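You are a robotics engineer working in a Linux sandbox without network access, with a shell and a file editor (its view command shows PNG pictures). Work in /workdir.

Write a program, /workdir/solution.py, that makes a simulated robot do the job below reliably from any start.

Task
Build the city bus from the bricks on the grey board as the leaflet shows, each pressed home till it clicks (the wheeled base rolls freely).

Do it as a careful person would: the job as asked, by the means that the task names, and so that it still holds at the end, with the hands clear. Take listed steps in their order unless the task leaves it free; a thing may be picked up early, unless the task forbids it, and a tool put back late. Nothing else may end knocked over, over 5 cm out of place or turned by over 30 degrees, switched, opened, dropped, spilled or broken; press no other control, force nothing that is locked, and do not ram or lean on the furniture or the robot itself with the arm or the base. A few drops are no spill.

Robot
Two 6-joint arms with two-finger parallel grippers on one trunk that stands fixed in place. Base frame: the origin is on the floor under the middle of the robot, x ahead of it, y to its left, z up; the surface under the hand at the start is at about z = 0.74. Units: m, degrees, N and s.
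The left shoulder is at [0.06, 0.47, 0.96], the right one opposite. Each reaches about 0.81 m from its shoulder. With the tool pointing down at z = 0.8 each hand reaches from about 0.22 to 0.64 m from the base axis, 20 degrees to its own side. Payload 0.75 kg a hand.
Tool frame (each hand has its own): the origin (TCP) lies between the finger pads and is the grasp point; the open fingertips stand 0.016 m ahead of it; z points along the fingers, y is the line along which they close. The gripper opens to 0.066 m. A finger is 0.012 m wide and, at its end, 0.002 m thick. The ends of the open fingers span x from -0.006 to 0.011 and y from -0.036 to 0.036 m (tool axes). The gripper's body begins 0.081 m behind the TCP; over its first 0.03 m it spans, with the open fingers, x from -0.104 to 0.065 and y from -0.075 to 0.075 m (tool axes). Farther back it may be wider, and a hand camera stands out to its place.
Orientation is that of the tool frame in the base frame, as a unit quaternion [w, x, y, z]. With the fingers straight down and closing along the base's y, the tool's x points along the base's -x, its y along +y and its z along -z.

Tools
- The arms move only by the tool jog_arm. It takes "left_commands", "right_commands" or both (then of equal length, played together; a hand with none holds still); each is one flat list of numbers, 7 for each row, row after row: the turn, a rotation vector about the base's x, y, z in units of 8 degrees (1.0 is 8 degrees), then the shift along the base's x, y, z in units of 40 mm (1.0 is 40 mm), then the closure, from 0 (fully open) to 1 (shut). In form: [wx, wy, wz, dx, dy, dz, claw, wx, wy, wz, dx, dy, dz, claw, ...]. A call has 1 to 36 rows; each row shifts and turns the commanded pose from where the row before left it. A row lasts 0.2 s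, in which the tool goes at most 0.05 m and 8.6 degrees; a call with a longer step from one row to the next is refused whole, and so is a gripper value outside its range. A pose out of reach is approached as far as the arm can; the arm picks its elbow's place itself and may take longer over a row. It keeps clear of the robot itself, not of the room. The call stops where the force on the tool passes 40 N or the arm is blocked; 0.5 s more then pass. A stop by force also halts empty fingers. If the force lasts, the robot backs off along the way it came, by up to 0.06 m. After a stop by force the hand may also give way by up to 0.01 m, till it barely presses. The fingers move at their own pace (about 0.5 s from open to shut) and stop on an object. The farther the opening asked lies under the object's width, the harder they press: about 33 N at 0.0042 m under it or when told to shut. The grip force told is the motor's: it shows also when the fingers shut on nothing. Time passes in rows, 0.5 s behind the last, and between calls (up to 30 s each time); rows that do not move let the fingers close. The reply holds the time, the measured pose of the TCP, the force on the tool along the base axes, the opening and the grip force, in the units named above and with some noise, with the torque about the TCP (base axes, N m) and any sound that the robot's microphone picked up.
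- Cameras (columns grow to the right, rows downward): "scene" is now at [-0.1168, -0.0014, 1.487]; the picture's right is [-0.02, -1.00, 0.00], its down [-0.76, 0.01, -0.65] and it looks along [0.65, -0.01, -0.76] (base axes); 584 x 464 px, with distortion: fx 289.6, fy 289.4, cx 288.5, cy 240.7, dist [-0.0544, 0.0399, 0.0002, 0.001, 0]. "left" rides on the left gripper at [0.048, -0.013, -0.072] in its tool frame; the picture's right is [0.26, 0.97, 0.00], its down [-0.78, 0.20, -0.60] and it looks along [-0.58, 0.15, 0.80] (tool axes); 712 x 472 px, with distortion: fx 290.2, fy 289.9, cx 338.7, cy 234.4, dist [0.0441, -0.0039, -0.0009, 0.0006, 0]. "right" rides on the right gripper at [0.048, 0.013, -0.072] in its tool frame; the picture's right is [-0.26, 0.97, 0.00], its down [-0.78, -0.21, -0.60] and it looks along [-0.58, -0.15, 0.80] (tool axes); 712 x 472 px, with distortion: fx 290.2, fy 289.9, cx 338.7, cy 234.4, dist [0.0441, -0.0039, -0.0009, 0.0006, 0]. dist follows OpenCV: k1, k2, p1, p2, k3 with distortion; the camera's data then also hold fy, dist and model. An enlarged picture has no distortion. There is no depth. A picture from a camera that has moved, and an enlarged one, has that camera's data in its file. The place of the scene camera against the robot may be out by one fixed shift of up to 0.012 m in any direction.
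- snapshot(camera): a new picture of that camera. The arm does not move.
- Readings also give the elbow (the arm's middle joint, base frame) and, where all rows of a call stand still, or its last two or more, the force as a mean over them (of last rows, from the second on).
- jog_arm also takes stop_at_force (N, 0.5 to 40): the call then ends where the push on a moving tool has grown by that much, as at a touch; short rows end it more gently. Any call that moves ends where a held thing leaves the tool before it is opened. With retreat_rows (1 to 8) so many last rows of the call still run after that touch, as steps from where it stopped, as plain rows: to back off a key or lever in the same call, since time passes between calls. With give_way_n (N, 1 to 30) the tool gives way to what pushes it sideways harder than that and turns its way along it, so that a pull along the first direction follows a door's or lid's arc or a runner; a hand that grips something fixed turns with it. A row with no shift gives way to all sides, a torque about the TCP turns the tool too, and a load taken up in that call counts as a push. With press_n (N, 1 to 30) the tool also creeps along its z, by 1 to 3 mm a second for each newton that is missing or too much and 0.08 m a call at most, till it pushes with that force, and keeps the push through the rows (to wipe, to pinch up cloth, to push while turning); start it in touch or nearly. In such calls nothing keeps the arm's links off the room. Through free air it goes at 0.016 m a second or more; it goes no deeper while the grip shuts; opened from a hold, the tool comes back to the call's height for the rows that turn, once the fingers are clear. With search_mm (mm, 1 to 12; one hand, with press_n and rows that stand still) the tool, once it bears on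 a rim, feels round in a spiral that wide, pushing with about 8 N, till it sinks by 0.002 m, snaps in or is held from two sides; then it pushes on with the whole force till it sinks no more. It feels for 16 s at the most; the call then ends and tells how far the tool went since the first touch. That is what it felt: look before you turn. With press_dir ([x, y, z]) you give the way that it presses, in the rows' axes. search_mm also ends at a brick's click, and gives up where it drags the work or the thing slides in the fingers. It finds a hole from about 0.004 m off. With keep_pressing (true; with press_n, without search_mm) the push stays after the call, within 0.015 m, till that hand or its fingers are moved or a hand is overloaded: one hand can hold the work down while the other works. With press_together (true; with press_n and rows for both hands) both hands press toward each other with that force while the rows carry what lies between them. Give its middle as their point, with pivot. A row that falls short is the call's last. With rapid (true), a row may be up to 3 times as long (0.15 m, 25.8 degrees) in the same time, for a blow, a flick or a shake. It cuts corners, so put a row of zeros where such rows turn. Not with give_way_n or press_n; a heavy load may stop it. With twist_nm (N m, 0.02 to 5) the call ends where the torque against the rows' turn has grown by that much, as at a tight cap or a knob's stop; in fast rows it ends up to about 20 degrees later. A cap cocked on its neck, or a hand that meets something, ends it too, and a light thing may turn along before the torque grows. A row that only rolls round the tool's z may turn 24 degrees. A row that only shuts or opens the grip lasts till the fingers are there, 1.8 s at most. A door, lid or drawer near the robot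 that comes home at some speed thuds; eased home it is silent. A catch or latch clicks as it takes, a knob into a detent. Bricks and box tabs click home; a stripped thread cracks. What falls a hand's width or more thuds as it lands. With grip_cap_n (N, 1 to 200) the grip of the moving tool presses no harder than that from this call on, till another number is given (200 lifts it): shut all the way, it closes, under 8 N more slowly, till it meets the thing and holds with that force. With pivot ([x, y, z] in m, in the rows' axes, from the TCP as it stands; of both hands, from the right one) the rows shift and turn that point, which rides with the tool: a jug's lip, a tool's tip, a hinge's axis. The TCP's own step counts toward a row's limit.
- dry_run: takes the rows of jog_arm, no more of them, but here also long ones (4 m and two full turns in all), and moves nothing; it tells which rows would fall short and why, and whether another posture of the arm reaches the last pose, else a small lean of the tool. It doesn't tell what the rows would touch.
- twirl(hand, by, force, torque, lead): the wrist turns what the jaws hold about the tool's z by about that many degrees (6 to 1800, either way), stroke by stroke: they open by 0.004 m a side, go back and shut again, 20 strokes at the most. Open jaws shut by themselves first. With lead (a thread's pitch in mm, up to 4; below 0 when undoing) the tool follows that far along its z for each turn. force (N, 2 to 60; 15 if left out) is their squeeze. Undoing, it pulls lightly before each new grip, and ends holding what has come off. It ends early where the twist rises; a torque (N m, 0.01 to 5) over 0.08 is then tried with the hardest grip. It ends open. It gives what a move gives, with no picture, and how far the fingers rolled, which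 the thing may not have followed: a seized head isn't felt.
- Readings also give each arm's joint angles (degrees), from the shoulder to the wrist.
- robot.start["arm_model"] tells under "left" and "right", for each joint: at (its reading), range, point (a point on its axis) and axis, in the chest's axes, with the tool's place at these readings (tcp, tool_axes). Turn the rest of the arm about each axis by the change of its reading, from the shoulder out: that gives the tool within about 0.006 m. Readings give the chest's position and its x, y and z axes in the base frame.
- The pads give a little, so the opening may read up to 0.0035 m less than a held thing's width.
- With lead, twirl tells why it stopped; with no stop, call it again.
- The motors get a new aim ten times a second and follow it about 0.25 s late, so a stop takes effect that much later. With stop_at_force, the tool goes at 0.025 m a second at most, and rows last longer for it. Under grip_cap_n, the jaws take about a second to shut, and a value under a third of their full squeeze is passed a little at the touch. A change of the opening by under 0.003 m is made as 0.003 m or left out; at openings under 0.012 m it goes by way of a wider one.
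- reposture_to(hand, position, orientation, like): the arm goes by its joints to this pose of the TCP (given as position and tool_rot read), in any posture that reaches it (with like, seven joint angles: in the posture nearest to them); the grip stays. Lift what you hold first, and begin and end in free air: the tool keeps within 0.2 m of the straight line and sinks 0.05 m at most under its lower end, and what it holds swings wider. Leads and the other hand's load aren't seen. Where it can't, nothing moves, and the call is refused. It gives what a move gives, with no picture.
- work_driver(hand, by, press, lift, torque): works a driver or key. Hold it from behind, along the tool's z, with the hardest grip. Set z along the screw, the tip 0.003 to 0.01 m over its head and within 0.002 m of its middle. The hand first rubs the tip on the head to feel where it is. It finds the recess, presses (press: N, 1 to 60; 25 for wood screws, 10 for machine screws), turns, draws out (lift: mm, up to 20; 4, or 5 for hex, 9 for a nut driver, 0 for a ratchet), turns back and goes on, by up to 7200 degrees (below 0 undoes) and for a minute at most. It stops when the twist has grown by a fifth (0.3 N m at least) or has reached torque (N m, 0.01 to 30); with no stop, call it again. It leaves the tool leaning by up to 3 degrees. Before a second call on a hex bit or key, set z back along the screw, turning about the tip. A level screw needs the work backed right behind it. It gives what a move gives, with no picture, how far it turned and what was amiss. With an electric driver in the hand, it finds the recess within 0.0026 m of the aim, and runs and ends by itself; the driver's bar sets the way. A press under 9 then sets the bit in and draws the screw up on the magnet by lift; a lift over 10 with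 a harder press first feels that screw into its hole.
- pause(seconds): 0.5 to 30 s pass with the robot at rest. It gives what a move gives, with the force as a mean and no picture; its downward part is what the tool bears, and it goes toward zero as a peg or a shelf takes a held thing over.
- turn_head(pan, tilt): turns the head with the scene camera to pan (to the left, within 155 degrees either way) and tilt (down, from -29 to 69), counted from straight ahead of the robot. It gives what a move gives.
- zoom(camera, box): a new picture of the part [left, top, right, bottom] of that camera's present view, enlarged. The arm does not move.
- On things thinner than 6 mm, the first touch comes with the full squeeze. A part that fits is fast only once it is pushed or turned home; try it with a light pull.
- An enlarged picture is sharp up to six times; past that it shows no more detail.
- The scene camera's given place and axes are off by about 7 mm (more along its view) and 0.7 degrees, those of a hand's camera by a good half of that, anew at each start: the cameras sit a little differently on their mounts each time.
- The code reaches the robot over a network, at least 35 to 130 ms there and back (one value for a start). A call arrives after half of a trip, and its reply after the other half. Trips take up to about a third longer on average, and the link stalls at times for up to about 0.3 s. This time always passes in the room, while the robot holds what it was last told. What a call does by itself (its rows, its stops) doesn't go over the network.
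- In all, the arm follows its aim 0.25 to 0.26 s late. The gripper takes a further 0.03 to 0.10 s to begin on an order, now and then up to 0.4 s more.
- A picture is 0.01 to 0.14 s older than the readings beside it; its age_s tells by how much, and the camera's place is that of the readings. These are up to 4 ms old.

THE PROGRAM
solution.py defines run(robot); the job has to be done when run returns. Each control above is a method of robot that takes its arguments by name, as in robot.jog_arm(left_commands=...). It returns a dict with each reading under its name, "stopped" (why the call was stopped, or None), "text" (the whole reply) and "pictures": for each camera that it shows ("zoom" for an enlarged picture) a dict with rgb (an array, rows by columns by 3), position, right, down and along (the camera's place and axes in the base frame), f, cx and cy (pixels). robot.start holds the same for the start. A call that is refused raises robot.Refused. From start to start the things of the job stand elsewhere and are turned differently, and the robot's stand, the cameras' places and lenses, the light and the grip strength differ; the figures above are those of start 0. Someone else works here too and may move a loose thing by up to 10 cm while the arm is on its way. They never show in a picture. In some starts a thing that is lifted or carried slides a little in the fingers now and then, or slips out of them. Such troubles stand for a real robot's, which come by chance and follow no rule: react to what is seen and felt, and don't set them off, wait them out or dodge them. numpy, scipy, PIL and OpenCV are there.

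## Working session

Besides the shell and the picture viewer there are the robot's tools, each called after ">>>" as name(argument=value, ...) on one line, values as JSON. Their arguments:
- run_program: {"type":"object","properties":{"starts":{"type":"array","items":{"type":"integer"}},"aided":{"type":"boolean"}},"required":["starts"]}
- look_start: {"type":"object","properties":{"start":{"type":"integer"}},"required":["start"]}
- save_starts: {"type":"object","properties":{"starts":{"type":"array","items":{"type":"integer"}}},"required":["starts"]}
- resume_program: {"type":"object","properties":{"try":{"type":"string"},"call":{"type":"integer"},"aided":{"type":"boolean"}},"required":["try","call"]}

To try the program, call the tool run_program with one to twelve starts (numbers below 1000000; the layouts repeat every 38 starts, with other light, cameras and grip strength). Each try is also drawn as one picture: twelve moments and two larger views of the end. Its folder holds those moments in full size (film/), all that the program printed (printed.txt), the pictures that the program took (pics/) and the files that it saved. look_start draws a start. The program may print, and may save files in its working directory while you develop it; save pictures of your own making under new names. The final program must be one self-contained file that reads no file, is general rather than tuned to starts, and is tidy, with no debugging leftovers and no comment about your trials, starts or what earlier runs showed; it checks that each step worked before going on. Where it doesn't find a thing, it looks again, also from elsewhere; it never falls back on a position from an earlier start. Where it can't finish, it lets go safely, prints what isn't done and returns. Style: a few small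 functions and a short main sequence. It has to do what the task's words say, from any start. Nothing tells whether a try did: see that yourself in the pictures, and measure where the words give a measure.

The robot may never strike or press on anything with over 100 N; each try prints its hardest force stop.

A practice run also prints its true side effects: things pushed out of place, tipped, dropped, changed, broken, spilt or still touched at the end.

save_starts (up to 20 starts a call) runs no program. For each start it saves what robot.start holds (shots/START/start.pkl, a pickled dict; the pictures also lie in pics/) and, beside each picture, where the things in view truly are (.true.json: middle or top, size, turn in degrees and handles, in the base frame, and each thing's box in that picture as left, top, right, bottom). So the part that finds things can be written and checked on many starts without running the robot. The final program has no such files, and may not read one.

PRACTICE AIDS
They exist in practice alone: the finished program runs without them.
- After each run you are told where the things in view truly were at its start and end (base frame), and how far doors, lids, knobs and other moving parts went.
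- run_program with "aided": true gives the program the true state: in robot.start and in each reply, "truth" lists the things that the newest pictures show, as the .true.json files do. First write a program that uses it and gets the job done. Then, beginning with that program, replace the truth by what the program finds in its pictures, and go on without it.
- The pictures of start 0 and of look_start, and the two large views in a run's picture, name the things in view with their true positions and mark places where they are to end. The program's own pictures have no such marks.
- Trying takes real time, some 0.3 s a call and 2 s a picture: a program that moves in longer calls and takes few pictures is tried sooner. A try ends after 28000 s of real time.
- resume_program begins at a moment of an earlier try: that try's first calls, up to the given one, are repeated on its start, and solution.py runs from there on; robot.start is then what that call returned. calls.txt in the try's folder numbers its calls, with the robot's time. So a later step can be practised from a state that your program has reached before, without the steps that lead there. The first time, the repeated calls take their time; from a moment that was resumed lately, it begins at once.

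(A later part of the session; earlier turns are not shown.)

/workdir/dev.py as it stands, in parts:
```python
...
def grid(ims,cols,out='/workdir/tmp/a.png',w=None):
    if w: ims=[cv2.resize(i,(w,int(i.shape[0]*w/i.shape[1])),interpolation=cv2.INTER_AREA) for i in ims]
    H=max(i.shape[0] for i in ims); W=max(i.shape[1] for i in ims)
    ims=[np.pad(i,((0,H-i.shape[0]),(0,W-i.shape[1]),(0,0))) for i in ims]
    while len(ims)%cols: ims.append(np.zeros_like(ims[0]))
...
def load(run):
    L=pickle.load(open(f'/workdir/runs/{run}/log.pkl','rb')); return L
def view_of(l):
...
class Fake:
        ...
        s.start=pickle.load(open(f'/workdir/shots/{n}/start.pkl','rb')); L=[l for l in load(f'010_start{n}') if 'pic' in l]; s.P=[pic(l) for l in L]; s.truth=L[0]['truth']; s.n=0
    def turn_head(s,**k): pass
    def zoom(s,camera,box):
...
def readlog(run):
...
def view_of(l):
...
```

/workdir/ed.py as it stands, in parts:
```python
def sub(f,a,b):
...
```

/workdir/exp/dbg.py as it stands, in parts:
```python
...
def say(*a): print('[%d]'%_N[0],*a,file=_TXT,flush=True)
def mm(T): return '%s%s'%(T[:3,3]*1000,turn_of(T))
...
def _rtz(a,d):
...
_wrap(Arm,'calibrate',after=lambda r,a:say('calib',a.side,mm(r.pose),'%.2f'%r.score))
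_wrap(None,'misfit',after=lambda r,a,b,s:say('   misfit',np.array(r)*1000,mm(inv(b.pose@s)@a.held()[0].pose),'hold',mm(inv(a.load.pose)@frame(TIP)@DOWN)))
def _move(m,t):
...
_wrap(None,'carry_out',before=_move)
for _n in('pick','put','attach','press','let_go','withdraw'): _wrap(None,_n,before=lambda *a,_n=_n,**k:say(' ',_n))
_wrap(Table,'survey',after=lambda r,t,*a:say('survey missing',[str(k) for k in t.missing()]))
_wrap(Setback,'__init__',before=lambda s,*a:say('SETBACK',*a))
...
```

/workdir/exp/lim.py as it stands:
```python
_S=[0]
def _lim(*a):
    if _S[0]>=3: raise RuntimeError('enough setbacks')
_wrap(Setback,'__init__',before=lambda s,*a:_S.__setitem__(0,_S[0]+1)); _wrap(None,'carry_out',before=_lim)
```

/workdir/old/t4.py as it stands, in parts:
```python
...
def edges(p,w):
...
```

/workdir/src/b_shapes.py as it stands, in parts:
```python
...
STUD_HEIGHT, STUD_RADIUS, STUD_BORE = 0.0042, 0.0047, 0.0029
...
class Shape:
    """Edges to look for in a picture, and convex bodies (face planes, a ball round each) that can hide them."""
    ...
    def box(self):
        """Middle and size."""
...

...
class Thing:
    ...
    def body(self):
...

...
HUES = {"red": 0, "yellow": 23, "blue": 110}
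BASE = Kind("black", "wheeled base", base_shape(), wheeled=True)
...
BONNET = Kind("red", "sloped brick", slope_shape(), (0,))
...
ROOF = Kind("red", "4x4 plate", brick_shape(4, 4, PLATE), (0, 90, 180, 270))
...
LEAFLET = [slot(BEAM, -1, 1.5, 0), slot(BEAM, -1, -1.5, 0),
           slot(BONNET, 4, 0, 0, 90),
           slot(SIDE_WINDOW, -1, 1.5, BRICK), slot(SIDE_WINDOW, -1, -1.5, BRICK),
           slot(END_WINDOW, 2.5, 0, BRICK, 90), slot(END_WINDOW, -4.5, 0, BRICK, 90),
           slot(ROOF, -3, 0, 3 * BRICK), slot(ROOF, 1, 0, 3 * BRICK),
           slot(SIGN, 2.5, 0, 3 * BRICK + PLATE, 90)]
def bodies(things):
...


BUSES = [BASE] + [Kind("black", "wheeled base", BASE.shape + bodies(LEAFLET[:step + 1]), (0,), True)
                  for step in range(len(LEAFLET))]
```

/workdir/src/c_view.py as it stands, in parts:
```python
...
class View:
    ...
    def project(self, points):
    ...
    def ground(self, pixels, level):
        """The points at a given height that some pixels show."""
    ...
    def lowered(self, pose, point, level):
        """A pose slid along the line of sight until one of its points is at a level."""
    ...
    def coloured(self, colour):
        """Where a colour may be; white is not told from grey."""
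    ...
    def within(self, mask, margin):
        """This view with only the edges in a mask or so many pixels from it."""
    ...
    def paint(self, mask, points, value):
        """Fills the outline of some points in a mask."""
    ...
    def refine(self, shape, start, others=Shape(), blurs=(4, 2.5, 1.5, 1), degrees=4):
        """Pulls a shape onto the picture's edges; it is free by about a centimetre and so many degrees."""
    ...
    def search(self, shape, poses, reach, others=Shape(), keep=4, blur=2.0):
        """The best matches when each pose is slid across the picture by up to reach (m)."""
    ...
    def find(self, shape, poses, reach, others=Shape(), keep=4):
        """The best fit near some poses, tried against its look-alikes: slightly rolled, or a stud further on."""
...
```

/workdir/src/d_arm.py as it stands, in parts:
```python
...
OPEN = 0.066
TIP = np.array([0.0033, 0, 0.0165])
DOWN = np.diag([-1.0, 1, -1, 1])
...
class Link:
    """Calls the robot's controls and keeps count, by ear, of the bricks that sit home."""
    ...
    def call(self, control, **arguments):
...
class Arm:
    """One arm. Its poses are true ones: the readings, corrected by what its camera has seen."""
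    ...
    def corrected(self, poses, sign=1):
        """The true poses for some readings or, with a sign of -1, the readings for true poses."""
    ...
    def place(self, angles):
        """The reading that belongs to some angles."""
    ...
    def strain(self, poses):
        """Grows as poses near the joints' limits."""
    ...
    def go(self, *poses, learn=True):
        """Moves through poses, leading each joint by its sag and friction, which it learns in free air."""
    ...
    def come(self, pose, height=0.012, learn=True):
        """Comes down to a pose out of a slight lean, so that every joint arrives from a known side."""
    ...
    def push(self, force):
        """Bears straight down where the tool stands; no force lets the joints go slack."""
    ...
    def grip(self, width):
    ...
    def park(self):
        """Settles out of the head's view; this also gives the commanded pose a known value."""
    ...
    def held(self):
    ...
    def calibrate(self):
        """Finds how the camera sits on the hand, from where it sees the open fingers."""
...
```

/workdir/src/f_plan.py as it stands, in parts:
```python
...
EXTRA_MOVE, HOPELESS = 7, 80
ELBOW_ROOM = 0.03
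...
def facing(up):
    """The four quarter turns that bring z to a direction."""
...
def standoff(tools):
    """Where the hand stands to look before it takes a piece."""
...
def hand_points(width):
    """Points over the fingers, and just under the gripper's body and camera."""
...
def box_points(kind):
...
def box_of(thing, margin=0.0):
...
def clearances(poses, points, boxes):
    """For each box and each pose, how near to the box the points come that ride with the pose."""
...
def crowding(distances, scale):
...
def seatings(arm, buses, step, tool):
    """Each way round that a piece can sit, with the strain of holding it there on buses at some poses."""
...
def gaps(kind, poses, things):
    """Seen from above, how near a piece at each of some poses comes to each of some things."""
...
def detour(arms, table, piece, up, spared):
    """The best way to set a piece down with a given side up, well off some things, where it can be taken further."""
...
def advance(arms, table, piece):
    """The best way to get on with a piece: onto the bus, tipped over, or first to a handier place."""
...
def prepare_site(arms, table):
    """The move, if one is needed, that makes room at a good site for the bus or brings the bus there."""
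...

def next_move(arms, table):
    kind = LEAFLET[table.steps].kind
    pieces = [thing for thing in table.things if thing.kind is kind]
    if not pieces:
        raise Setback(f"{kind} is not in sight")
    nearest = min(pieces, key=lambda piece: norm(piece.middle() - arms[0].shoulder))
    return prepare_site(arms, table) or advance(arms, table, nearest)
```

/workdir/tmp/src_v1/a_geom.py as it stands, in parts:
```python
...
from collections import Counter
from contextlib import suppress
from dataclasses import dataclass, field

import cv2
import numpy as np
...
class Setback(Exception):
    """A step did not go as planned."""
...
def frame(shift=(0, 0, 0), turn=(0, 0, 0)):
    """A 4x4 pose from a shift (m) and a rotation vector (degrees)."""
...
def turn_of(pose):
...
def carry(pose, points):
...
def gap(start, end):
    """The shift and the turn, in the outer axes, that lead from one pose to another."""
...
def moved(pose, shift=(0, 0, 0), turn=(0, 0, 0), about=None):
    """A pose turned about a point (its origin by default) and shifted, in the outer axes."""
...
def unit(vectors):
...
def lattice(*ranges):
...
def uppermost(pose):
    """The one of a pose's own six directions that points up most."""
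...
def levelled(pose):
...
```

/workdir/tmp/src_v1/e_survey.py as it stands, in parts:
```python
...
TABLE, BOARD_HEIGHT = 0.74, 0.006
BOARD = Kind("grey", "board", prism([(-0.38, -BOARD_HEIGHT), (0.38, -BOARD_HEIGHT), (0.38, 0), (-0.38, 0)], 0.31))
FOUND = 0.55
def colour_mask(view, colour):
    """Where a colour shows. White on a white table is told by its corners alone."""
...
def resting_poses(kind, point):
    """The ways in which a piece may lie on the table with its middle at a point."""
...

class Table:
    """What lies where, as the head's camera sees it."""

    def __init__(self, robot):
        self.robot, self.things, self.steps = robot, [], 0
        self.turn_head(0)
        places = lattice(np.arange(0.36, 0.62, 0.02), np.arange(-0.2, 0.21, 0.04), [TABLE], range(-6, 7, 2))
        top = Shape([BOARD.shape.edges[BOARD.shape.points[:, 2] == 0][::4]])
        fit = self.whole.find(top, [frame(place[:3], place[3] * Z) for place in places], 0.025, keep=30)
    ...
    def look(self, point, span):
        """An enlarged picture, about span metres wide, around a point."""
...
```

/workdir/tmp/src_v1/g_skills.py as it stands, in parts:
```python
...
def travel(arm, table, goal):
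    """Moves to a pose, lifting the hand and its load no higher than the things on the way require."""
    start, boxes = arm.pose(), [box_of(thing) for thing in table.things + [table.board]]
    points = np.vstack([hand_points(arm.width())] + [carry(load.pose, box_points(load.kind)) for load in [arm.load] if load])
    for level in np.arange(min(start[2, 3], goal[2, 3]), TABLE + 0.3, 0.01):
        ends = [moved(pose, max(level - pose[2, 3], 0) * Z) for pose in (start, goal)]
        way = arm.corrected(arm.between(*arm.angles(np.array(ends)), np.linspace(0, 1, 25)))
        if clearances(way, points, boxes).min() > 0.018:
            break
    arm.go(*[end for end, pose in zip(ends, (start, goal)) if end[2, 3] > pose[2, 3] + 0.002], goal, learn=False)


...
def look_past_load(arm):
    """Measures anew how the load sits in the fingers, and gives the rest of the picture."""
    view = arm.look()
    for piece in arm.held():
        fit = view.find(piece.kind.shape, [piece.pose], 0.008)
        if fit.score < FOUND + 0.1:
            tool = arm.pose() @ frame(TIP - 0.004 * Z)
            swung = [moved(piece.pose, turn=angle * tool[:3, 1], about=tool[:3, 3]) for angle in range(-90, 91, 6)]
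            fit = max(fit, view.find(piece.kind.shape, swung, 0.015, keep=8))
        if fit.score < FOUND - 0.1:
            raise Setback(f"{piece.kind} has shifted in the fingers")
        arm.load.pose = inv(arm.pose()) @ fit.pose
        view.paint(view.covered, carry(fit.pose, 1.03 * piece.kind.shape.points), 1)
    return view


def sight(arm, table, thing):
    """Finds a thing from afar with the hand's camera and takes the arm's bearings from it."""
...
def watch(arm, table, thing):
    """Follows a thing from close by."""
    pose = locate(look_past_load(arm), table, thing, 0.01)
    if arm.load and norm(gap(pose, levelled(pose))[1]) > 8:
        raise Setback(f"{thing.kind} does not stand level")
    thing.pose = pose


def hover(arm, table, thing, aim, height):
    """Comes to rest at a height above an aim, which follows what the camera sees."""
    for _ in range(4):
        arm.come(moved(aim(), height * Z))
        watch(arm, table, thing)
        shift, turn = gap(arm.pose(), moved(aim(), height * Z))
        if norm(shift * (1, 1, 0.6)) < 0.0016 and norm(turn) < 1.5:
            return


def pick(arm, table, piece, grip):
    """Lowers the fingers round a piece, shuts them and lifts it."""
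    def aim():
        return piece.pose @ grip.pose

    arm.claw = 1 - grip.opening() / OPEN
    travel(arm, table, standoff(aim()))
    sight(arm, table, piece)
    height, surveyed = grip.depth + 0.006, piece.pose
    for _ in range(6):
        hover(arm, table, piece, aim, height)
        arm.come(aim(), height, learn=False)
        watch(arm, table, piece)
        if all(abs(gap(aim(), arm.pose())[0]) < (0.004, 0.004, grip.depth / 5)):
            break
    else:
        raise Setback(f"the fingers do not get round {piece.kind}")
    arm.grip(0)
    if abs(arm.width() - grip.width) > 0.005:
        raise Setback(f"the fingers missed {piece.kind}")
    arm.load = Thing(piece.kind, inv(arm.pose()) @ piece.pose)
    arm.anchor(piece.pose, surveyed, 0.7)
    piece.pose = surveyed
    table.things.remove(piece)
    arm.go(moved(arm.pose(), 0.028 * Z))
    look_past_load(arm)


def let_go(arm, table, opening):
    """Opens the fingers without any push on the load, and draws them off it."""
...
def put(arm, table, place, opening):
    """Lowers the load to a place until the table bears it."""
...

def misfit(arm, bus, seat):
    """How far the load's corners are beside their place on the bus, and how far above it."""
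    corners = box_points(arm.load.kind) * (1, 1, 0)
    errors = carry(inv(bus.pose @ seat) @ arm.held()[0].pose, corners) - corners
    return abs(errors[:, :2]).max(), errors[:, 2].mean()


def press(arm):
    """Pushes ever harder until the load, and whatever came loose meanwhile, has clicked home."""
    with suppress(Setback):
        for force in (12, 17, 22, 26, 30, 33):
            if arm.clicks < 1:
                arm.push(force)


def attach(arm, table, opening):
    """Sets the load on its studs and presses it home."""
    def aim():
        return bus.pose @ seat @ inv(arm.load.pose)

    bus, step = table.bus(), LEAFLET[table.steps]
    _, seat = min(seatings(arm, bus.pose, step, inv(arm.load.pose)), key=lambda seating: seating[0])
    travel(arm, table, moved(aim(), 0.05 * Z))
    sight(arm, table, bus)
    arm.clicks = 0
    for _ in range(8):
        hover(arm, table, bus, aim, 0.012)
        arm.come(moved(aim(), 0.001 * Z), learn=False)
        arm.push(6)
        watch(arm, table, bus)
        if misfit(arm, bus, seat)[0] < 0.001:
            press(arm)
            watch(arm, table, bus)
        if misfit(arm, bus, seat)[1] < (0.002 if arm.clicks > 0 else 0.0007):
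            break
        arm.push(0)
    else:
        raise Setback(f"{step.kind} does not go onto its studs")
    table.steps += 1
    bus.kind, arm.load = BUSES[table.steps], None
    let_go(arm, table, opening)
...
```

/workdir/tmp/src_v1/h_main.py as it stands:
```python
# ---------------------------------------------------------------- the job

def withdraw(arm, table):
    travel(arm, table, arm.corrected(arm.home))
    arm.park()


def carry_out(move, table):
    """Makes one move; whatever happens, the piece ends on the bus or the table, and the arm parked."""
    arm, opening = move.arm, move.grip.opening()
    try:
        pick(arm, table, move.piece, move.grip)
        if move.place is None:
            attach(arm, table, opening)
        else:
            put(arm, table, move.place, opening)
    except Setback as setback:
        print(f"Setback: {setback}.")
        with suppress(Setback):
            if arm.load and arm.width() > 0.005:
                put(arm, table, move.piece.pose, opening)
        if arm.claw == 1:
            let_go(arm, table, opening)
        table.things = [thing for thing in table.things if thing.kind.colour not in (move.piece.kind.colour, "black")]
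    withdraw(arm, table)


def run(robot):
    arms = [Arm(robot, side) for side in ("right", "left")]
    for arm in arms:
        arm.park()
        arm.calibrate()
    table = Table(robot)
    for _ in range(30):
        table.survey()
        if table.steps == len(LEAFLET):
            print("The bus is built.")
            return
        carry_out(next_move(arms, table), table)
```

```bash
cd /workdir && python - <<'E'
from ed import sub
s=open('src/e_survey.py').read()
head=s[:s.index('class Table:')]
open('src/e_survey.py','w').write(head+'''class Gaze:
    """A camera that stands still for a while; look(box) takes its pictures."""

    def __init__(self, look):
        self.look, self.whole = look, look()

    def at(self, point, span):
        """An enlarged picture, about span metres wide, around a point."""
        whole, size = self.whole, np.array(self.whole.rgb.shape[1::-1])
        half = min(whole.focal * span / abs(carry(inv(whole.camera), point)[2]) / size[0], 1) * size / 2
        middle = np.clip(whole.project(point), half, size - half)
        return self.look(np.r_[middle - half, middle + half].round().tolist())


class Table:
    """What lies where, and how many steps of the leaflet are done."""

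    def __init__(self, link):
        self.link, self.head, self.board = link, None, None
        self.things, self.steps = [], 0

    def turn_head(self, pan):
        self.link.call("turn_head", pan=pan, tilt=52)
        self.head = Gaze(partial(self.link.zoom, "scene"))

    def find_board(self):
        places = lattice(np.arange(0.36, 0.62, 0.02), np.arange(-0.2, 0.21, 0.04), [TABLE], range(-6, 7, 2))
        top = Shape([BOARD.shape.edges[BOARD.shape.points[:, 2] == 0][::4]])
        for pan in (0, -8, 8):
            self.turn_head(pan)
            view = self.head.whole
            fit = view.find(top, [frame(place[:3], place[3] * Z) for place in places], 0.025, keep=30)
            if fit.score > FOUND:
                self.board = Thing(BOARD, view.lowered(levelled(fit.pose), fit.pose[:3, 3], TABLE + BOARD_HEIGHT))
                return
        raise Setback(f"{BOARD} is not in sight")

    def inside_board(self, points):
        return (BOARD.shape.box()[1] / 2 - abs(carry(inv(self.board.pose), points)))[..., :2].min(-1)

    def bus(self):
        for thing in self.things:
            if thing.kind.wheeled:
                return thing
        raise Setback(f"{BASE} is not in sight")

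    def besides(self, thing):
        return [other for other in self.things if other is not thing]

    def missing(self):
        kinds = [BUSES[self.steps]] + [step.kind for step in LEAFLET[self.steps:]]
        return list((Counter(kinds) - Counter(thing.kind for thing in self.things)).elements())

    def settled(self, view, kind, pose):
        """A fitted piece, set on the board or on the table beside it."""
        inside = self.inside_board(carry(pose, kind.shape.points))
        if norm(gap(pose, levelled(pose))[1]) < (3 if inside.min() < 0 < inside.max() else 8):
            pose = levelled(pose)
        points = carry(pose, kind.shape.points)
        lowest = points[points[:, 2] < points[:, 2].min() + 0.001].mean(0)
        foot = view.ground(view.project(lowest), TABLE + BOARD_HEIGHT)
        return Thing(kind, view.lowered(pose, lowest, TABLE + BOARD_HEIGHT * (self.inside_board(foot) > 0)))

    def patches(self, views, colour):
        """The middles and radii of patches of a colour that no known thing explains, largest first."""
        found = []
        for side, view in views.items():
            strip = lattice(self.board.pose[0, 3] + np.array([-0.23, 0.23]), (side - 0.24, side + 0.24), [TABLE])
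            mask = colour_mask(view, colour) & view.paint(0 * view.covered, strip, 1) & ~view.covered
            for thing in self.things:
                mask &= cv2.erode(view.paint(1 - view.covered, thing.body().points, 0), np.ones((7, 7)))
            _, _, stats, middles = cv2.connectedComponentsWithStats(mask)
            for (_, _, width, height, area), point in zip(stats[1:], view.ground(middles[1:], TABLE + 0.02)):
                metres = norm(point - view.camera[:3, 3]) / view.focal
                if area * metres ** 2 > 0.008 ** 2 and abs(point[1] - side) < 0.16:
                    weight = area * np.exp(min(self.inside_board(point), 0) / 0.05)
                    found.append((weight, point, max(width, height) * metres / 2))
        return [patch[1:] for patch in sorted(found, key=lambda patch: -patch[0])]

    def recognise(self, view, guesses, reach):
        """Notes the piece that fits best, of some kinds with guessed poses; the leaflet's print must not pass."""
        fits = {kind: view.within(colour_mask(view, kind.colour) | (kind.colour not in HUES), 12)
                .find(kind.shape, poses, reach, bodies(self.things), min(2 * len(poses), 12))
                for kind, poses in guesses.items()}
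        kind = max(fits, key=fits.get)
        thing = self.settled(view, kind, fits[kind].pose)
        past_board = thing.middle()[0] > self.board.body().points[:, 0].max()
        if found := fits[kind].score > FOUND + 0.15 * past_board:
            self.things.append(thing)
        return found

    def survey(self, gaze, doubted=()):
        """Finds the missing pieces: the doubted ones first where they last lay, then all by their colours."""
        ahead, middle, _ = self.board.pose[:3, 3]
        views = {side: gaze.at((ahead, side, TABLE), 0.56) for side in middle + np.arange(-0.45, 0.5, 0.3)}
        self.things = [thing for thing in self.things if thing not in doubted]
        for thing in sorted(doubted, key=lambda thing: thing.pose[0, 3]):
            view = views[min(views, key=lambda side: abs(side - thing.pose[1, 3]))]
            fit = view.refine(thing.kind.shape, thing.pose, bodies(self.things), [1])
            if fit.score > FOUND and not thing.kind.wheeled:
                self.things.append(thing)
            else:
                self.recognise(gaze.at(thing.middle(), 0.28), {thing.kind: [thing.pose]}, 0.025)
        for colour in ("black", "blue", "red", "yellow", "white"):
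            passed = 0
            while kinds := [kind for kind in self.missing() if kind.colour == colour]:
                patches = self.patches(views, colour)[passed:6]
                if not patches:
                    break
                point, radius = patches[0]
                guesses = {kind: resting_poses(kind, point) for kind in kinds}
                passed += not self.recognise(gaze.at(point, 0.28), guesses, np.clip(0.6 * radius, 0.025, 0.05))
''')
sub('src/a_geom.py','from dataclasses import dataclass, field\n','from dataclasses import dataclass, field\nfrom functools import partial\n')

# ---- skills
sub('src/g_skills.py','''    points = np.vstack([hand_points(arm.width())] + [carry(load.pose, box_points(load.kind)) for load in [arm.load] if load])
''','''    points = np.vstack([hand_points(arm.width())]
                       + [carry(arm.load.pose, box_points(piece.kind)) for piece in arm.held()])
''')
sub('src/g_skills.py','''        fit = view.find(piece.kind.shape, [piece.pose], 0.008)
''','''        part = view.within(view.coloured(piece.kind.colour) | piece.kind.wheeled, 1)
        fit = part.find(piece.kind.shape, [piece.pose], 0.008)
''')
sub('src/g_skills.py','fit = max(fit, view.find(','fit = max(fit, part.find(')
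sub('src/g_skills.py','''def hover(arm, table, thing, aim, height):
    """Comes to rest at a height above an aim, which follows what the camera sees."""
    for _ in range(4):
        arm.come(moved(aim(), height * Z))
        watch(arm, table, thing)
        shift, turn = gap(arm.pose(), moved(aim(), height * Z))
''','''def hover(arm, table, thing, aim, offset):
    """Comes to rest at an offset from an aim, which follows what the camera sees."""
    for _ in range(4):
        arm.come(moved(aim(), offset))
        watch(arm, table, thing)
        shift, turn = gap(arm.pose(), moved(aim(), offset))
''')
sub('src/g_skills.py','''    if arm.load and norm(gap(pose, levelled(pose))[1]) > 8:
        raise Setback(f"{thing.kind} does not stand level")
''','''    if arm.load and (norm(gap(pose, levelled(pose))[1]) > 8 or pose[2, 3] > thing.pose[2, 3] + 0.007):
        raise Setback(f"{thing.kind} does not stand on its wheels")
''')
sub('src/g_skills.py','''    travel(arm, table, standoff(aim()))
    sight(arm, table, piece)
    height, surveyed = grip.depth + 0.006, piece.pose
    for _ in range(6):
        hover(arm, table, piece, aim, height)
''','''    height, surveyed = piece.body().points[:, 2].max() + 0.006 - carry(aim(), TIP)[2], piece.pose
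    travel(arm, table, standoff(moved(aim(), (height - 0.02) * Z)))
    sight(arm, table, piece)
    for _ in range(6):
        hover(arm, table, piece, aim, height * Z)
''')
s=open('src/g_skills.py').read()
open('src/g_skills.py','w').write(s[:s.index('def misfit')]+'''def misfit(arm, bus, seat):
    """How far the points of the load's underside are from their places on the bus."""
    underside = box_points(arm.load.kind) * (1, 1, 0)
    return carry(arm.held()[0].pose, underside) - carry(bus.pose @ seat, underside)


def press(arm, clicks, limit):
    """Pushes ever harder until so many bricks sit home."""
    with suppress(Setback):
        for force in (12, 17, 22, 26, 30, 33, 36):
            if arm.link.clicks < clicks and force <= limit:
                arm.push(force)


def attach(arm, table, grip):
    """Sets the load on its studs, anew as long as it lands on their tops, and presses it home."""
    def aim():
        slide = arm.load.pose @ grip.pose
        if norm(carry(slide, TIP) - TIP) > 0.009 or norm(turn_of(slide)) > 9:
            raise Setback(f"{step.kind} sits askew in the fingers")
        return bus.pose @ seat @ inv(arm.load.pose)

    bus, step, nudge = table.bus(), LEAFLET[table.steps], 0
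    _, seat = min(seatings(arm, bus.pose, step, inv(arm.load.pose)), key=lambda seating: seating[0])
    clear_of_neighbour = 0.003 * bus.pose[:3, 0] * (step.kind in (BONNET, ROOF))
    travel(arm, table, moved(aim(), 0.05 * Z))
    sight(arm, table, bus)
    for attempt in range(12):
        hover(arm, table, bus, aim, 0.012 * Z + clear_of_neighbour)
        arm.come(moved(aim(), 0.001 * Z + nudge), learn=False)
        arm.push(6)
        watch(arm, table, bus)
        landed = misfit(arm, bus, seat)
        if max(norm(landed[:, :2], axis=1).max() - 0.0011, landed[:, 2].mean() - 0.0045) < 0.00012 * attempt:
            press(arm, table.steps + 1, step.kind.bears)
            watch(arm, table, bus)
        height = misfit(arm, bus, seat)[:, 2].mean()
        if arm.link.clicks > table.steps or height < max(0.0026 + 0.0001 * attempt, landed[:, 2].mean() - 0.002):
            break
        arm.push(0)
        nudge = 0.0006 * (attempt > 2) * frame(turn=137 * attempt * Z)[:3, 0] - landed.mean(0) * (0.4, 0.4, 0)
    else:
        raise Setback(f"{step.kind} does not go onto its studs")
    table.steps += 1
    bus.kind, arm.load = BUSES[table.steps], None
    let_go(arm, table, grip.opening())
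    watch(arm, table, bus)


def tamp(arm, table, step):
    """Presses a piece of the bus with the shut fingertips, if they can get at it."""
    def aim():
        return bus.pose @ tools[costs.argmin()]

    bus, top = table.bus(), step.pose @ frame(step.kind.shape.box()[1] * Z)
    tools = top @ np.array(facing(Z)) @ DOWN @ frame(-TIP)
    others = [box_of(other) for other in LEAFLET[:table.steps] if other is not step]
    costs = arm.strain(bus.pose @ tools) + crowding(clearances(tools, hand_points(0), others), 0.001)
    if costs.min() < HOPELESS / 2:
        arm.claw = 0.6
        travel(arm, table, moved(aim(), 0.05 * Z))
        sight(arm, table, bus)
        arm.claw = 1
        hover(arm, table, bus, aim, 0.009 * Z)
        arm.come(moved(aim(), -0.004 * Z), learn=False)
        arm.push(6)
        press(arm, table.steps, step.kind.bears + 4)
        let_go(arm, table, 0)
''')
open('src/h_main.py','w').write('''

# ---------------------------------------------------------------- the job

MOST_MOVES, MOST_SETBACKS = 60, 16


def withdraw(arm, table):
    travel(arm, table, arm.corrected(arm.home))
    arm.park()


@contextmanager
def outing(arm, table, refuge=None, opening=OPEN):
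    """Whatever happens inside, the arm ends empty and parked; a load that is left over goes to the refuge."""
    try:
        yield
    finally:
        with suppress(Setback):
            if arm.load and arm.width() > 0.005:
                put(arm, table, refuge, opening)
        with suppress(Setback):
            if arm.claw == 1:
                let_go(arm, table, min(opening, arm.width() + 0.016))
        for _ in range(3):
            with suppress(Setback):
                withdraw(arm, table)
                break


def look_around(arms, table):
    """Surveys the table with the head's camera and, while something needed is missing, with those of the hands."""
    table.survey(table.head, table.things)
    needed = {BUSES[table.steps], *(step.kind for step in LEAFLET[table.steps:][:1])}
    for side, ahead in lattice((0.3, -0.3, 0.05), (-0.12, 0.02)):
        if not needed <= {thing.kind for thing in table.things}:
            arm = min(arms, key=lambda arm: abs(arm.shoulder[1] - side))
            with outing(arm, table):
                arm.claw = 0
                travel(arm, table, frame((table.board.pose[0, 3] + ahead - 0.08 * (side == 0.05), side, 0.96)) @ DOWN)
                table.survey(Gaze(arm.look))


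def firm_up(arm, table):
    """Presses the pieces of the bus, last first, until every one has clicked."""
    with outing(arm, table):
        for step in reversed(LEAFLET[:table.steps]):
            if arm.link.clicks < table.steps:
                tamp(arm, table, step)


def carry_out(move, table):
    """Makes one move; after a setback, the things that it concerned have to be found afresh."""
    arm, opening = move.arm, move.grip.opening()
    try:
        with outing(arm, table, move.piece.pose, opening):
            pick(arm, table, move.piece, move.grip)
            if move.place is None:
                attach(arm, table, move.grip)
            else:
                put(arm, table, move.place, opening)
    except Setback:
        table.things = [thing for thing in table.things if thing.kind.colour not in (move.piece.kind.colour, "black")]
        raise


def build(arms, table):
    """Works through the leaflet, looking anew before each move."""
    setbacks, firmed = 0, Counter()
    for _ in range(MOST_MOVES):
        try:
            look_around(arms, table)
            if table.link.clicks < table.steps and firmed[table.steps] < 2:
                firmed[table.steps] += 1
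                firm_up(arms[0], table)
            elif table.steps < len(LEAFLET):
                carry_out(next_move(arms, table), table)
            else:
                return
        except Setback as setback:
            print(f"Setback: {setback}.")
            if (setbacks := setbacks + 1) == MOST_SETBACKS:
                return


def report(table):
    faults = [f"{step.kind} is not on the bus" for step in LEAFLET[table.steps:]]
    if table.link.clicks < table.steps:
        faults.append(f"{table.steps - table.link.clicks} of the pieces on the bus did not click home")
    if BUSES[table.steps] in table.missing():
        faults.append("the bus is not seen standing as built")
    print(f"Not done: {'; '.join(faults)}." if faults else "The bus is built, and every piece has clicked home.")


def run(robot):
    link = Link(robot)
    arms, table = [Arm(link, side) for side in ("right", "left")], Table(link)
    try:
        for arm in arms:
            arm.park()
            arm.calibrate()
        table.find_board()
        build(arms, table)
    except Setback as setback:
        print(f"Setback: {setback}.")
    report(table)
''')
sub('src/a_geom.py','from contextlib import suppress','from contextlib import contextmanager, suppress')
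sub('src/f_plan.py','''    nearest = min(pieces, key=lambda piece: norm(piece.middle() - arms[0].shoulder))
    return prepare_site(arms, table) or advance(arms, table, nearest)
''','''    pieces.sort(key=lambda piece: norm(piece.middle() - arms[0].shoulder))
    tried = []
    for move in filter(None, choices(arms, table, pieces)):
        if move.cost < 2 * HOPELESS:
            return move
        tried.append(move)
    if min(tried).cost > 12 * HOPELESS:
        raise Setback(f"neither hand gets at {kind}")
    return min(tried)
''')
sub('src/f_plan.py','''def next_move(arms, table):
''','''def choices(arms, table, pieces):
    """Moves in the order of preference: ready the site, get on with a piece, or clear away what hems it in."""
    yield prepare_site(arms, table)
    for piece in pieces:
        yield advance(arms, table, piece)
    for piece, other in itertools.product(pieces, table.besides(table.bus())):
        if other is not piece and gaps(piece.kind, piece.pose[None], [other]) < ELBOW_ROOM:
            yield detour(arms, table, other, uppermost(other.pose), [table.bus(), piece])


def next_move(arms, table):
''')
# ---- debug
sub('exp/dbg.py',"""say('   misfit',np.array(r)*1000,mm(inv(b.pose@s)@a.held()[0].pose),'hold',mm(inv(a.load.pose)@frame(TIP)@DOWN)))""",
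"""_once('   misfit %.1f'%(norm(r[:,:2],axis=1).max()*1000),_rtz(a,r.mean(0)*1000),turn_of(inv(b.pose@s)@a.held()[0].pose),'hold',mm(inv(a.load.pose)@frame(TIP)@DOWN)))
_L=[0]
def _once(*a):
    if _L[0]!=_N[0]: say(*a)
    _L[0]=_N[0]""")
sub('exp/dbg.py',"'let_go','withdraw')","'let_go','withdraw','tamp')")
sub('exp/dbg.py',"[str(k) for k in t.missing()]))","[str(k) for k in t.missing()],'clicks',t.link.clicks,'steps',t.steps))")
open('exp/lim.py','w').write('MOST_SETBACKS=5\n')
E
cat tmp/t9.py tmp/t10.py sum.sh
```

```text
exec(open('dev.py').read())
f0=View.find; S=[]
def f1(s,*a,**k): r=f0(s,*a,**k); S.append('%.2f/%d'%(r.score,max(r.merit,-999))); return r
View.find=f1
ims=[]
for n in map(int,sys.argv[1:]):
    R=Fake(n); t=time.time(); S.clear(); T=Table(R); t1=time.time(); T.survey(); print(n,'board',T.board.pose[:3,3]*1000,'t %.1f %.1f'%(t1-t,time.time()-t1),'pics',R.n,'n',len(T.things),' '.join(S))
    S.clear(); t1=time.time(); T.survey(); print('    again %.1f'%(time.time()-t1),len(T.things),' '.join(S))
    o=[]
    for th in T.things:
        c=carry(th.pose,th.kind.shape.box()[0]); u=min(R.truth,key=lambda u:norm(c-u['centre'])); o.append('%s %s %d/%d'%(th.kind.colour[:3],((c-u['centre'])*1000).round().astype(int).tolist(),np.degrees(np.arccos(min(1,th.pose[2,2]))),u['tilt']))
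    print('   ','; '.join(o))
    for y in(.25,-.3):
        v=T.look(np.array([.47,y,.75]),.58); im=None
        for th in T.things+[T.board]: im=draw(v,th.kind.shape,th.pose,im,up=1)
        ims.append(im[40:400])
grid(ims,2 if len(ims)<7 else 4)
exec(open('dev.py').read())
K={'black wheeled base':BASE,'blue one-by-eight brick':BEAM,'red two-by-four sloped brick':BONNET,'yellow one-by-four window frame':SIDE_WINDOW,'white one-by-four window frame':END_WINDOW,'red four-by-four building plate':ROOF,'yellow one-by-two brick':SIGN}
class R: pass
ims=[]
for s in map(int,sys.argv[2:]):
    th=json.load(open(f'shots/{s}/pics/000_scene.true.json'))['things']
    for h in('left','right'):
        for t in json.load(open(f'shots/{s}/pics/000_{h}.true.json'))['things']:
            if not any(t['centre']==u['centre'] for u in th): th.append(t)
    R.start=pickle.load(open(f'shots/{s}/start.pkl','rb')); arms=[Arm(R,h) for h in('right','left')]
    T=Table.__new__(Table); T.steps=0; T.things=[]
    for t in th:
        if t['name'] in K:
            k=K[t['name']]; P=tpose(t)
            if t['tilt']>45: P=frame(t['centre'],t['yaw']*Z)@frame(turn=90*X)@frame(-k.shape.box()[0])
            elif t['tilt']>2: P[2,3]=.746
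            T.things.append(Thing(k,P))
        if 'board' in t['name']: T.board=Thing(BOARD,frame((*t['centre'][:2],.746),(t['yaw']%180-90)*Z))
    im=np.full((300,640,3),255,np.uint8); px=lambda p:(int(320-p[1]*560),int(300-(p[0]-0.2)*560))
    def show(t,fill=True,col=None):
        h=cv2.convexHull(np.int32([px(p) for p in t.body().points])); col=col or {'bla':(0,0,0),'blu':(255,0,0),'red':(0,0,255),'yel':(0,200,255),'whi':(200,100,200),'gre':(220,220,220)}[t.kind.colour[:3]]
        cv2.fillConvexPoly(im,h,col) if fill else cv2.polylines(im,[h],True,col,2)
    for t in [T.board]+T.things: show(t,col=(130,130,130) if t.kind is BASE else None)
    for y in(-.47,.47):
        for r in (.48,.595): cv2.circle(im,px((.06,y)),int(r*560),(0,150,0),1)
    out=[]; t0=time.time()
    for i in range(24):
        if T.steps==10: break
        m=next_move(arms,T); tilt=np.degrees(np.arccos(min(1,-(m.piece.pose@m.grip.pose)[2,2])))
        out.append('%s%s%s%s:%d'%(m.arm.side[0].upper(),m.piece.kind.colour[:3],'' if m.place is None else '>','t%d'%round(tilt) if tilt>1 else '',m.cost))
        if m.place is None: T.things.remove(m.piece); T.steps+=1; T.bus().kind=BUSES[T.steps]
        else: m.piece.pose=m.place; show(m.piece,False)
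    print(s,'%ds'%(time.time()-t0),' '.join(out),flush=True); cv2.putText(im,str(s),(5,20),0,.6,(0,0,0),1); ims.append(im)
grid(ims,3,sys.argv[1])
#!/bin/bash
# sum.sh rundir... : one line per run
for r in "$@"; do python - "$r" <<'PY'
import sys,re
o=''
for l in open(sys.argv[1]+'/trace.txt'):
    n=l[1:l.find(']')]
    if m:=re.search(r'MOVE step (\d+) (\w)\w+ the (\w\w\w)',l): o+=' | %s%s%s%s@%s'%(m[1],m[2].upper(),m[3],'' if 'None' in l else '>',n)
    elif m:=re.search(r'misfit \[ *(\S+) +(\S+?) ?\]',l): o+=' %s/%s'%(m[1],m[2])
    elif '!!' in l: o+=' '+l.split(None,3)[3].strip().replace('None ','').replace('click','C')[:70]
    elif 'SETBACK' in l: o+=' **%s@%s**'%(l.split('SETBACK')[1].strip()[:60],n)
    elif re.search(r'missing \[.+\]',l): o+=' MISSING'+l.split('missing')[1].strip()
    elif re.search(r'\] +(tamp|nudge)',l): o+=' '+l.split()[1]
    elif 'Error' in l: o+=' '+l.strip()
print(sys.argv[1].split('/')[-1],o)
PY
done
```

```bash
cd /workdir && python - <<'E'
from ed import sub
s=open('src/g_skills.py').read()
a,b=s.index('def attach'),s.index('def tamp')
open('src/g_skills.py','w').write(s[:a]+'''def takes_hold(arm, table, seat, sunk):
    """Presses the load on; true if it clicks, sinks below a height or holds against a light pull."""
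    press(arm, table.steps + 1, arm.load.kind.bears)
    if arm.link.clicks > table.steps:
        return True
    bus, pressed = table.bus(), arm.pose()
    with suppress(Setback):
        watch(arm, table, bus)
    if misfit(arm, bus, seat)[:, 2].mean() < sunk:
        return True
    arm.push(0)
    arm.go(moved(arm.pose(), 0.008 * Z), learn=False)
    watch(arm, table, bus)
    if stuck := arm.link.clicks > table.steps or misfit(arm, bus, seat)[:, 2].min() < STUD_HEIGHT:
        arm.go(pressed, learn=False)
    return stuck


def attach(arm, table, grip):
    """Sets the load on its studs, anew as long as it lands on their tops, and presses it home."""
    def aim():
        slide = arm.load.pose @ grip.pose
        if norm(carry(slide, TIP) - TIP) > 0.009 or norm(turn_of(slide)) > 9:
            raise Setback(f"{step.kind} sits askew in the fingers")
        return bus.pose @ seat @ inv(arm.load.pose)

    bus, step, nudge = table.bus(), LEAFLET[table.steps], 0
    _, seat = min(seatings(arm, bus.pose, step, inv(arm.load.pose)), key=lambda seating: seating[0])
    clear_of_neighbour = 0.003 * bus.pose[:3, 0] * (step.kind in (BONNET, ROOF))
    travel(arm, table, moved(aim(), 0.05 * Z))
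    sight(arm, table, bus)
    for attempt in range(12):
        hover(arm, table, bus, aim, 0.012 * Z + clear_of_neighbour)
        arm.come(moved(aim(), 0.001 * Z + nudge), learn=False)
        arm.push(6)
        watch(arm, table, bus)
        errors, leeway = misfit(arm, bus, seat), 0.00012 * attempt
        engaged = norm(errors[:, :2], axis=1).max() < 0.0011 + leeway and errors[:, 2].mean() < 0.0045 + leeway
        if (engaged or arm.link.clicks > table.steps) and takes_hold(arm, table, seat, 0.0028 + leeway):
            break
        arm.push(0)
        nudge = 0.0006 * (attempt > 2) * frame(turn=137 * attempt * Z)[:3, 0] - errors.mean(0) * (0.4, 0.4, 0)
    else:
        raise Setback(f"{step.kind} does not go onto its studs")
    table.steps += 1
    bus.kind, arm.load = BUSES[table.steps], None
    let_go(arm, table, grip.opening())
    watch(arm, table, bus)


'''+s[b:])
sub('tmp/t9.py','T=Table(R); t1=time.time(); T.survey();','R.Refused=KeyError; T=Table(Link(R)); T.find_board(); t1=time.time(); T.survey(T.head);')
sub('tmp/t9.py','t1=time.time(); T.survey(); print(\'    again','t1=time.time(); T.survey(T.head,T.things); print(\'    again')
sub('tmp/t9.py','T.look(','T.head.at(')
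sub('dev.py','def turn_head(s,**k): pass','def turn_head(s,**k): return {}')
sub('sum.sh',r"""re.search(r'misfit \[ *(\S+) +(\S+?) ?\]',l)""",r"""re.search(r'misfit (\S+) \[ *\S+ +\S+ +(\S+?) ?\]',l)""")
E
python tmp/t9.py 10 18 | cut -c1-330; python tmp/t10.py tmp/a.png 2 10 18 | cut -c1-300; ./mk.sh exp/dbg.py exp/lim.py
```

```text
10 board [559.22 -11.61 746.  ] t 1.6 57.0 pics 16 n 11 0.71/114 0.70/734 0.71/212 0.71/184 0.64/108 0.78/362 0.60/82 0.73/315 0.78/164 0.77/185 0.59/37 0.71/167 0.65/59 0.81/91 0.74/175 0.69/145
    again 1.3 11 0.71/737
    red [20, 10, 0] 8/8; yel [20, 13, -1] 20/21; blu [23, -1, 0] 0/0; red [24, -3, 0] 6/6; yel [23, 9, 0] 0/0; red [24, 2, 0] 0/0; blu [25, 10, 0] 0/0; yel [28, -2, 0] 0/0; whi [29, 13, 0] 0/0; whi [28, 16, 0] 0/0; bla [30, 1, 0] 0/0
18 board [536.39 -12.67 746.  ] t 1.4 61.6 pics 16 n 11 0.67/103 0.71/725 0.68/201 0.73/218 0.49/47 0.72/303 0.66/59 0.90/141 0.76/159 0.72/170 0.53/29 0.82/221 0.70/65 0.83/84 0.79/197 0.77/190
    again 1.4 11 0.71/724
    yel [4, 0, 0] 0/0; blu [4, 2, 0] 0/0; whi [3, 9, 0] 0/0; bla [7, -3, -3] 0/3; red [5, 1, 0] 0/0; yel [4, 9, 0] 90/90; blu [5, 8, 0] 0/0; yel [6, 6, 0] 0/0; red [6, 3, 0] 0/0; whi [6, 8, 0] 0/0; red [1, 6, 0] 179/0
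2 16s Rred>:24 Rred>:39 Rbla>:32 Rblu:7 Lblu>:20 Rblu:9 Rred:11 Ryel:7 Lyel>t20:20 Ryel:8 Lwhi>:19 Rwhi:8 Lwhi>t10:20 Rwhi:7 Rred:15 Lred>t10:39 Rred:17 Lyel>:20 Ryel:9
10 15s Ryel>:21 Rbla>t10:64 Rblu:8 Lblu>t10:24 Rblu:11 Rred:11 Ryel:7 Lyel>t20:21 Ryel:9 Lwhi>t20:21 Rwhi:8 Lwhi>t20:21 Rwhi:8 Rred:16 Lred>t40:39 Rred:17 Lyel>t10:23 Ryel:10
18 16s Rred>:41 Rbla>:42 Rblu:8 Lblu>t10:23 Rblu:9 Rred>t10:30 Rred:11 Ryel:7 Lyel>t20:25 Ryel:8 Lwhi>t20:21 Rwhi:8 Lwhi>t20:25 Rwhi:8 Rred:15 Lred>t30:41 Rred:17 Lyel>:58 Ryel>t40:28 Ryel:8
1369 solution.py
```

```bash
cd /workdir && grep -E "MOVE" runs/014_start12/trace.txt | sed -E 's/ +/ /g' | cut -c1-150 | head -5; grep -E "MOVE step 3" runs/014_start6/trace.txt | sed -E 's/ +/ /g' | cut -c1-150; python - <<'E'
exec(open('/workdir/dev.py').read())
ims=[]
for run in ('014_start12','014_start6'):
    V=readlog(run); c=[]
    for n,l in V.items():
        for f in l['fits'][:1]:
            if f['kind']>10 and f['score']>.55:
                e=carry(inv(f['pose']),l['camera'][:3,3]); c.append((-unit(e)[2]*(l['f']/norm(e)),n))
    for _,n in sorted(c)[::-1][:12:4]:
        v=view_of(V[n]); f=V[n]['fits'][0]; p=v.project(carry(f['pose'],[0,0,0])).astype(int); a=np.maximum(p-110,0)
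        ims.append(cv2.resize(np.uint8(255*(v.rgb[a[1]:a[1]+220,a[0]:a[0]+220,::-1]/255)**.6),(500,500),interpolation=cv2.INTER_CUBIC))
grid(ims,3)
E
```

```text
[21] MOVE step 0 right the black wheeled base cost 43 at [ 556.5 -315. 745.8][ -0. 0. 129.6] to [ 559.1 -348.8 746. ][-0. -0. 88.7] w64 bother 0.0 t11
[53] MOVE step 0 right the blue 1x8 brick cost 9 at [ 338.4 -270.2 746. ][-0. 0. 87.7] to None w16 bother 0.0 t186 cpu71
[86] MOVE step 1 left the blue 1x8 brick cost 34 at [326.5 299.5 747.8][ 60.9 -81. -81. ] to [411.9 -75.5 809.8][ -1. -90. -1.] w23 bother 3.0 t251 cp
[114] MOVE step 1 right the blue 1x8 brick cost 24 at [412.3 -77.7 814.1][ -1.5 -90.3 -0.7] to [ 428.9 -135.8 746. ][ -0. -0. 163.7] w16 bother 2.0 t3
[145] MOVE step 1 right the blue 1x8 brick cost 9 at [ 426.5 -131.6 746. ][ 0. 0. 165.4] to None w16 bother 0.0 t376 cpu99
[242] MOVE step 3 right the yellow window cost 30 at [ 462.3 -424.1 747.8][87.7 23.7 23.7] to [ 438.4 -107.7 746. ][-0. -0. 75.4] w64 bother 2.0 t529 
[274] MOVE step 3 right the yellow window cost 8 at [ 448. -101.3 746. ][-0. -0. 77.4] to None w16 bother 0.0 t583 cpu128
```

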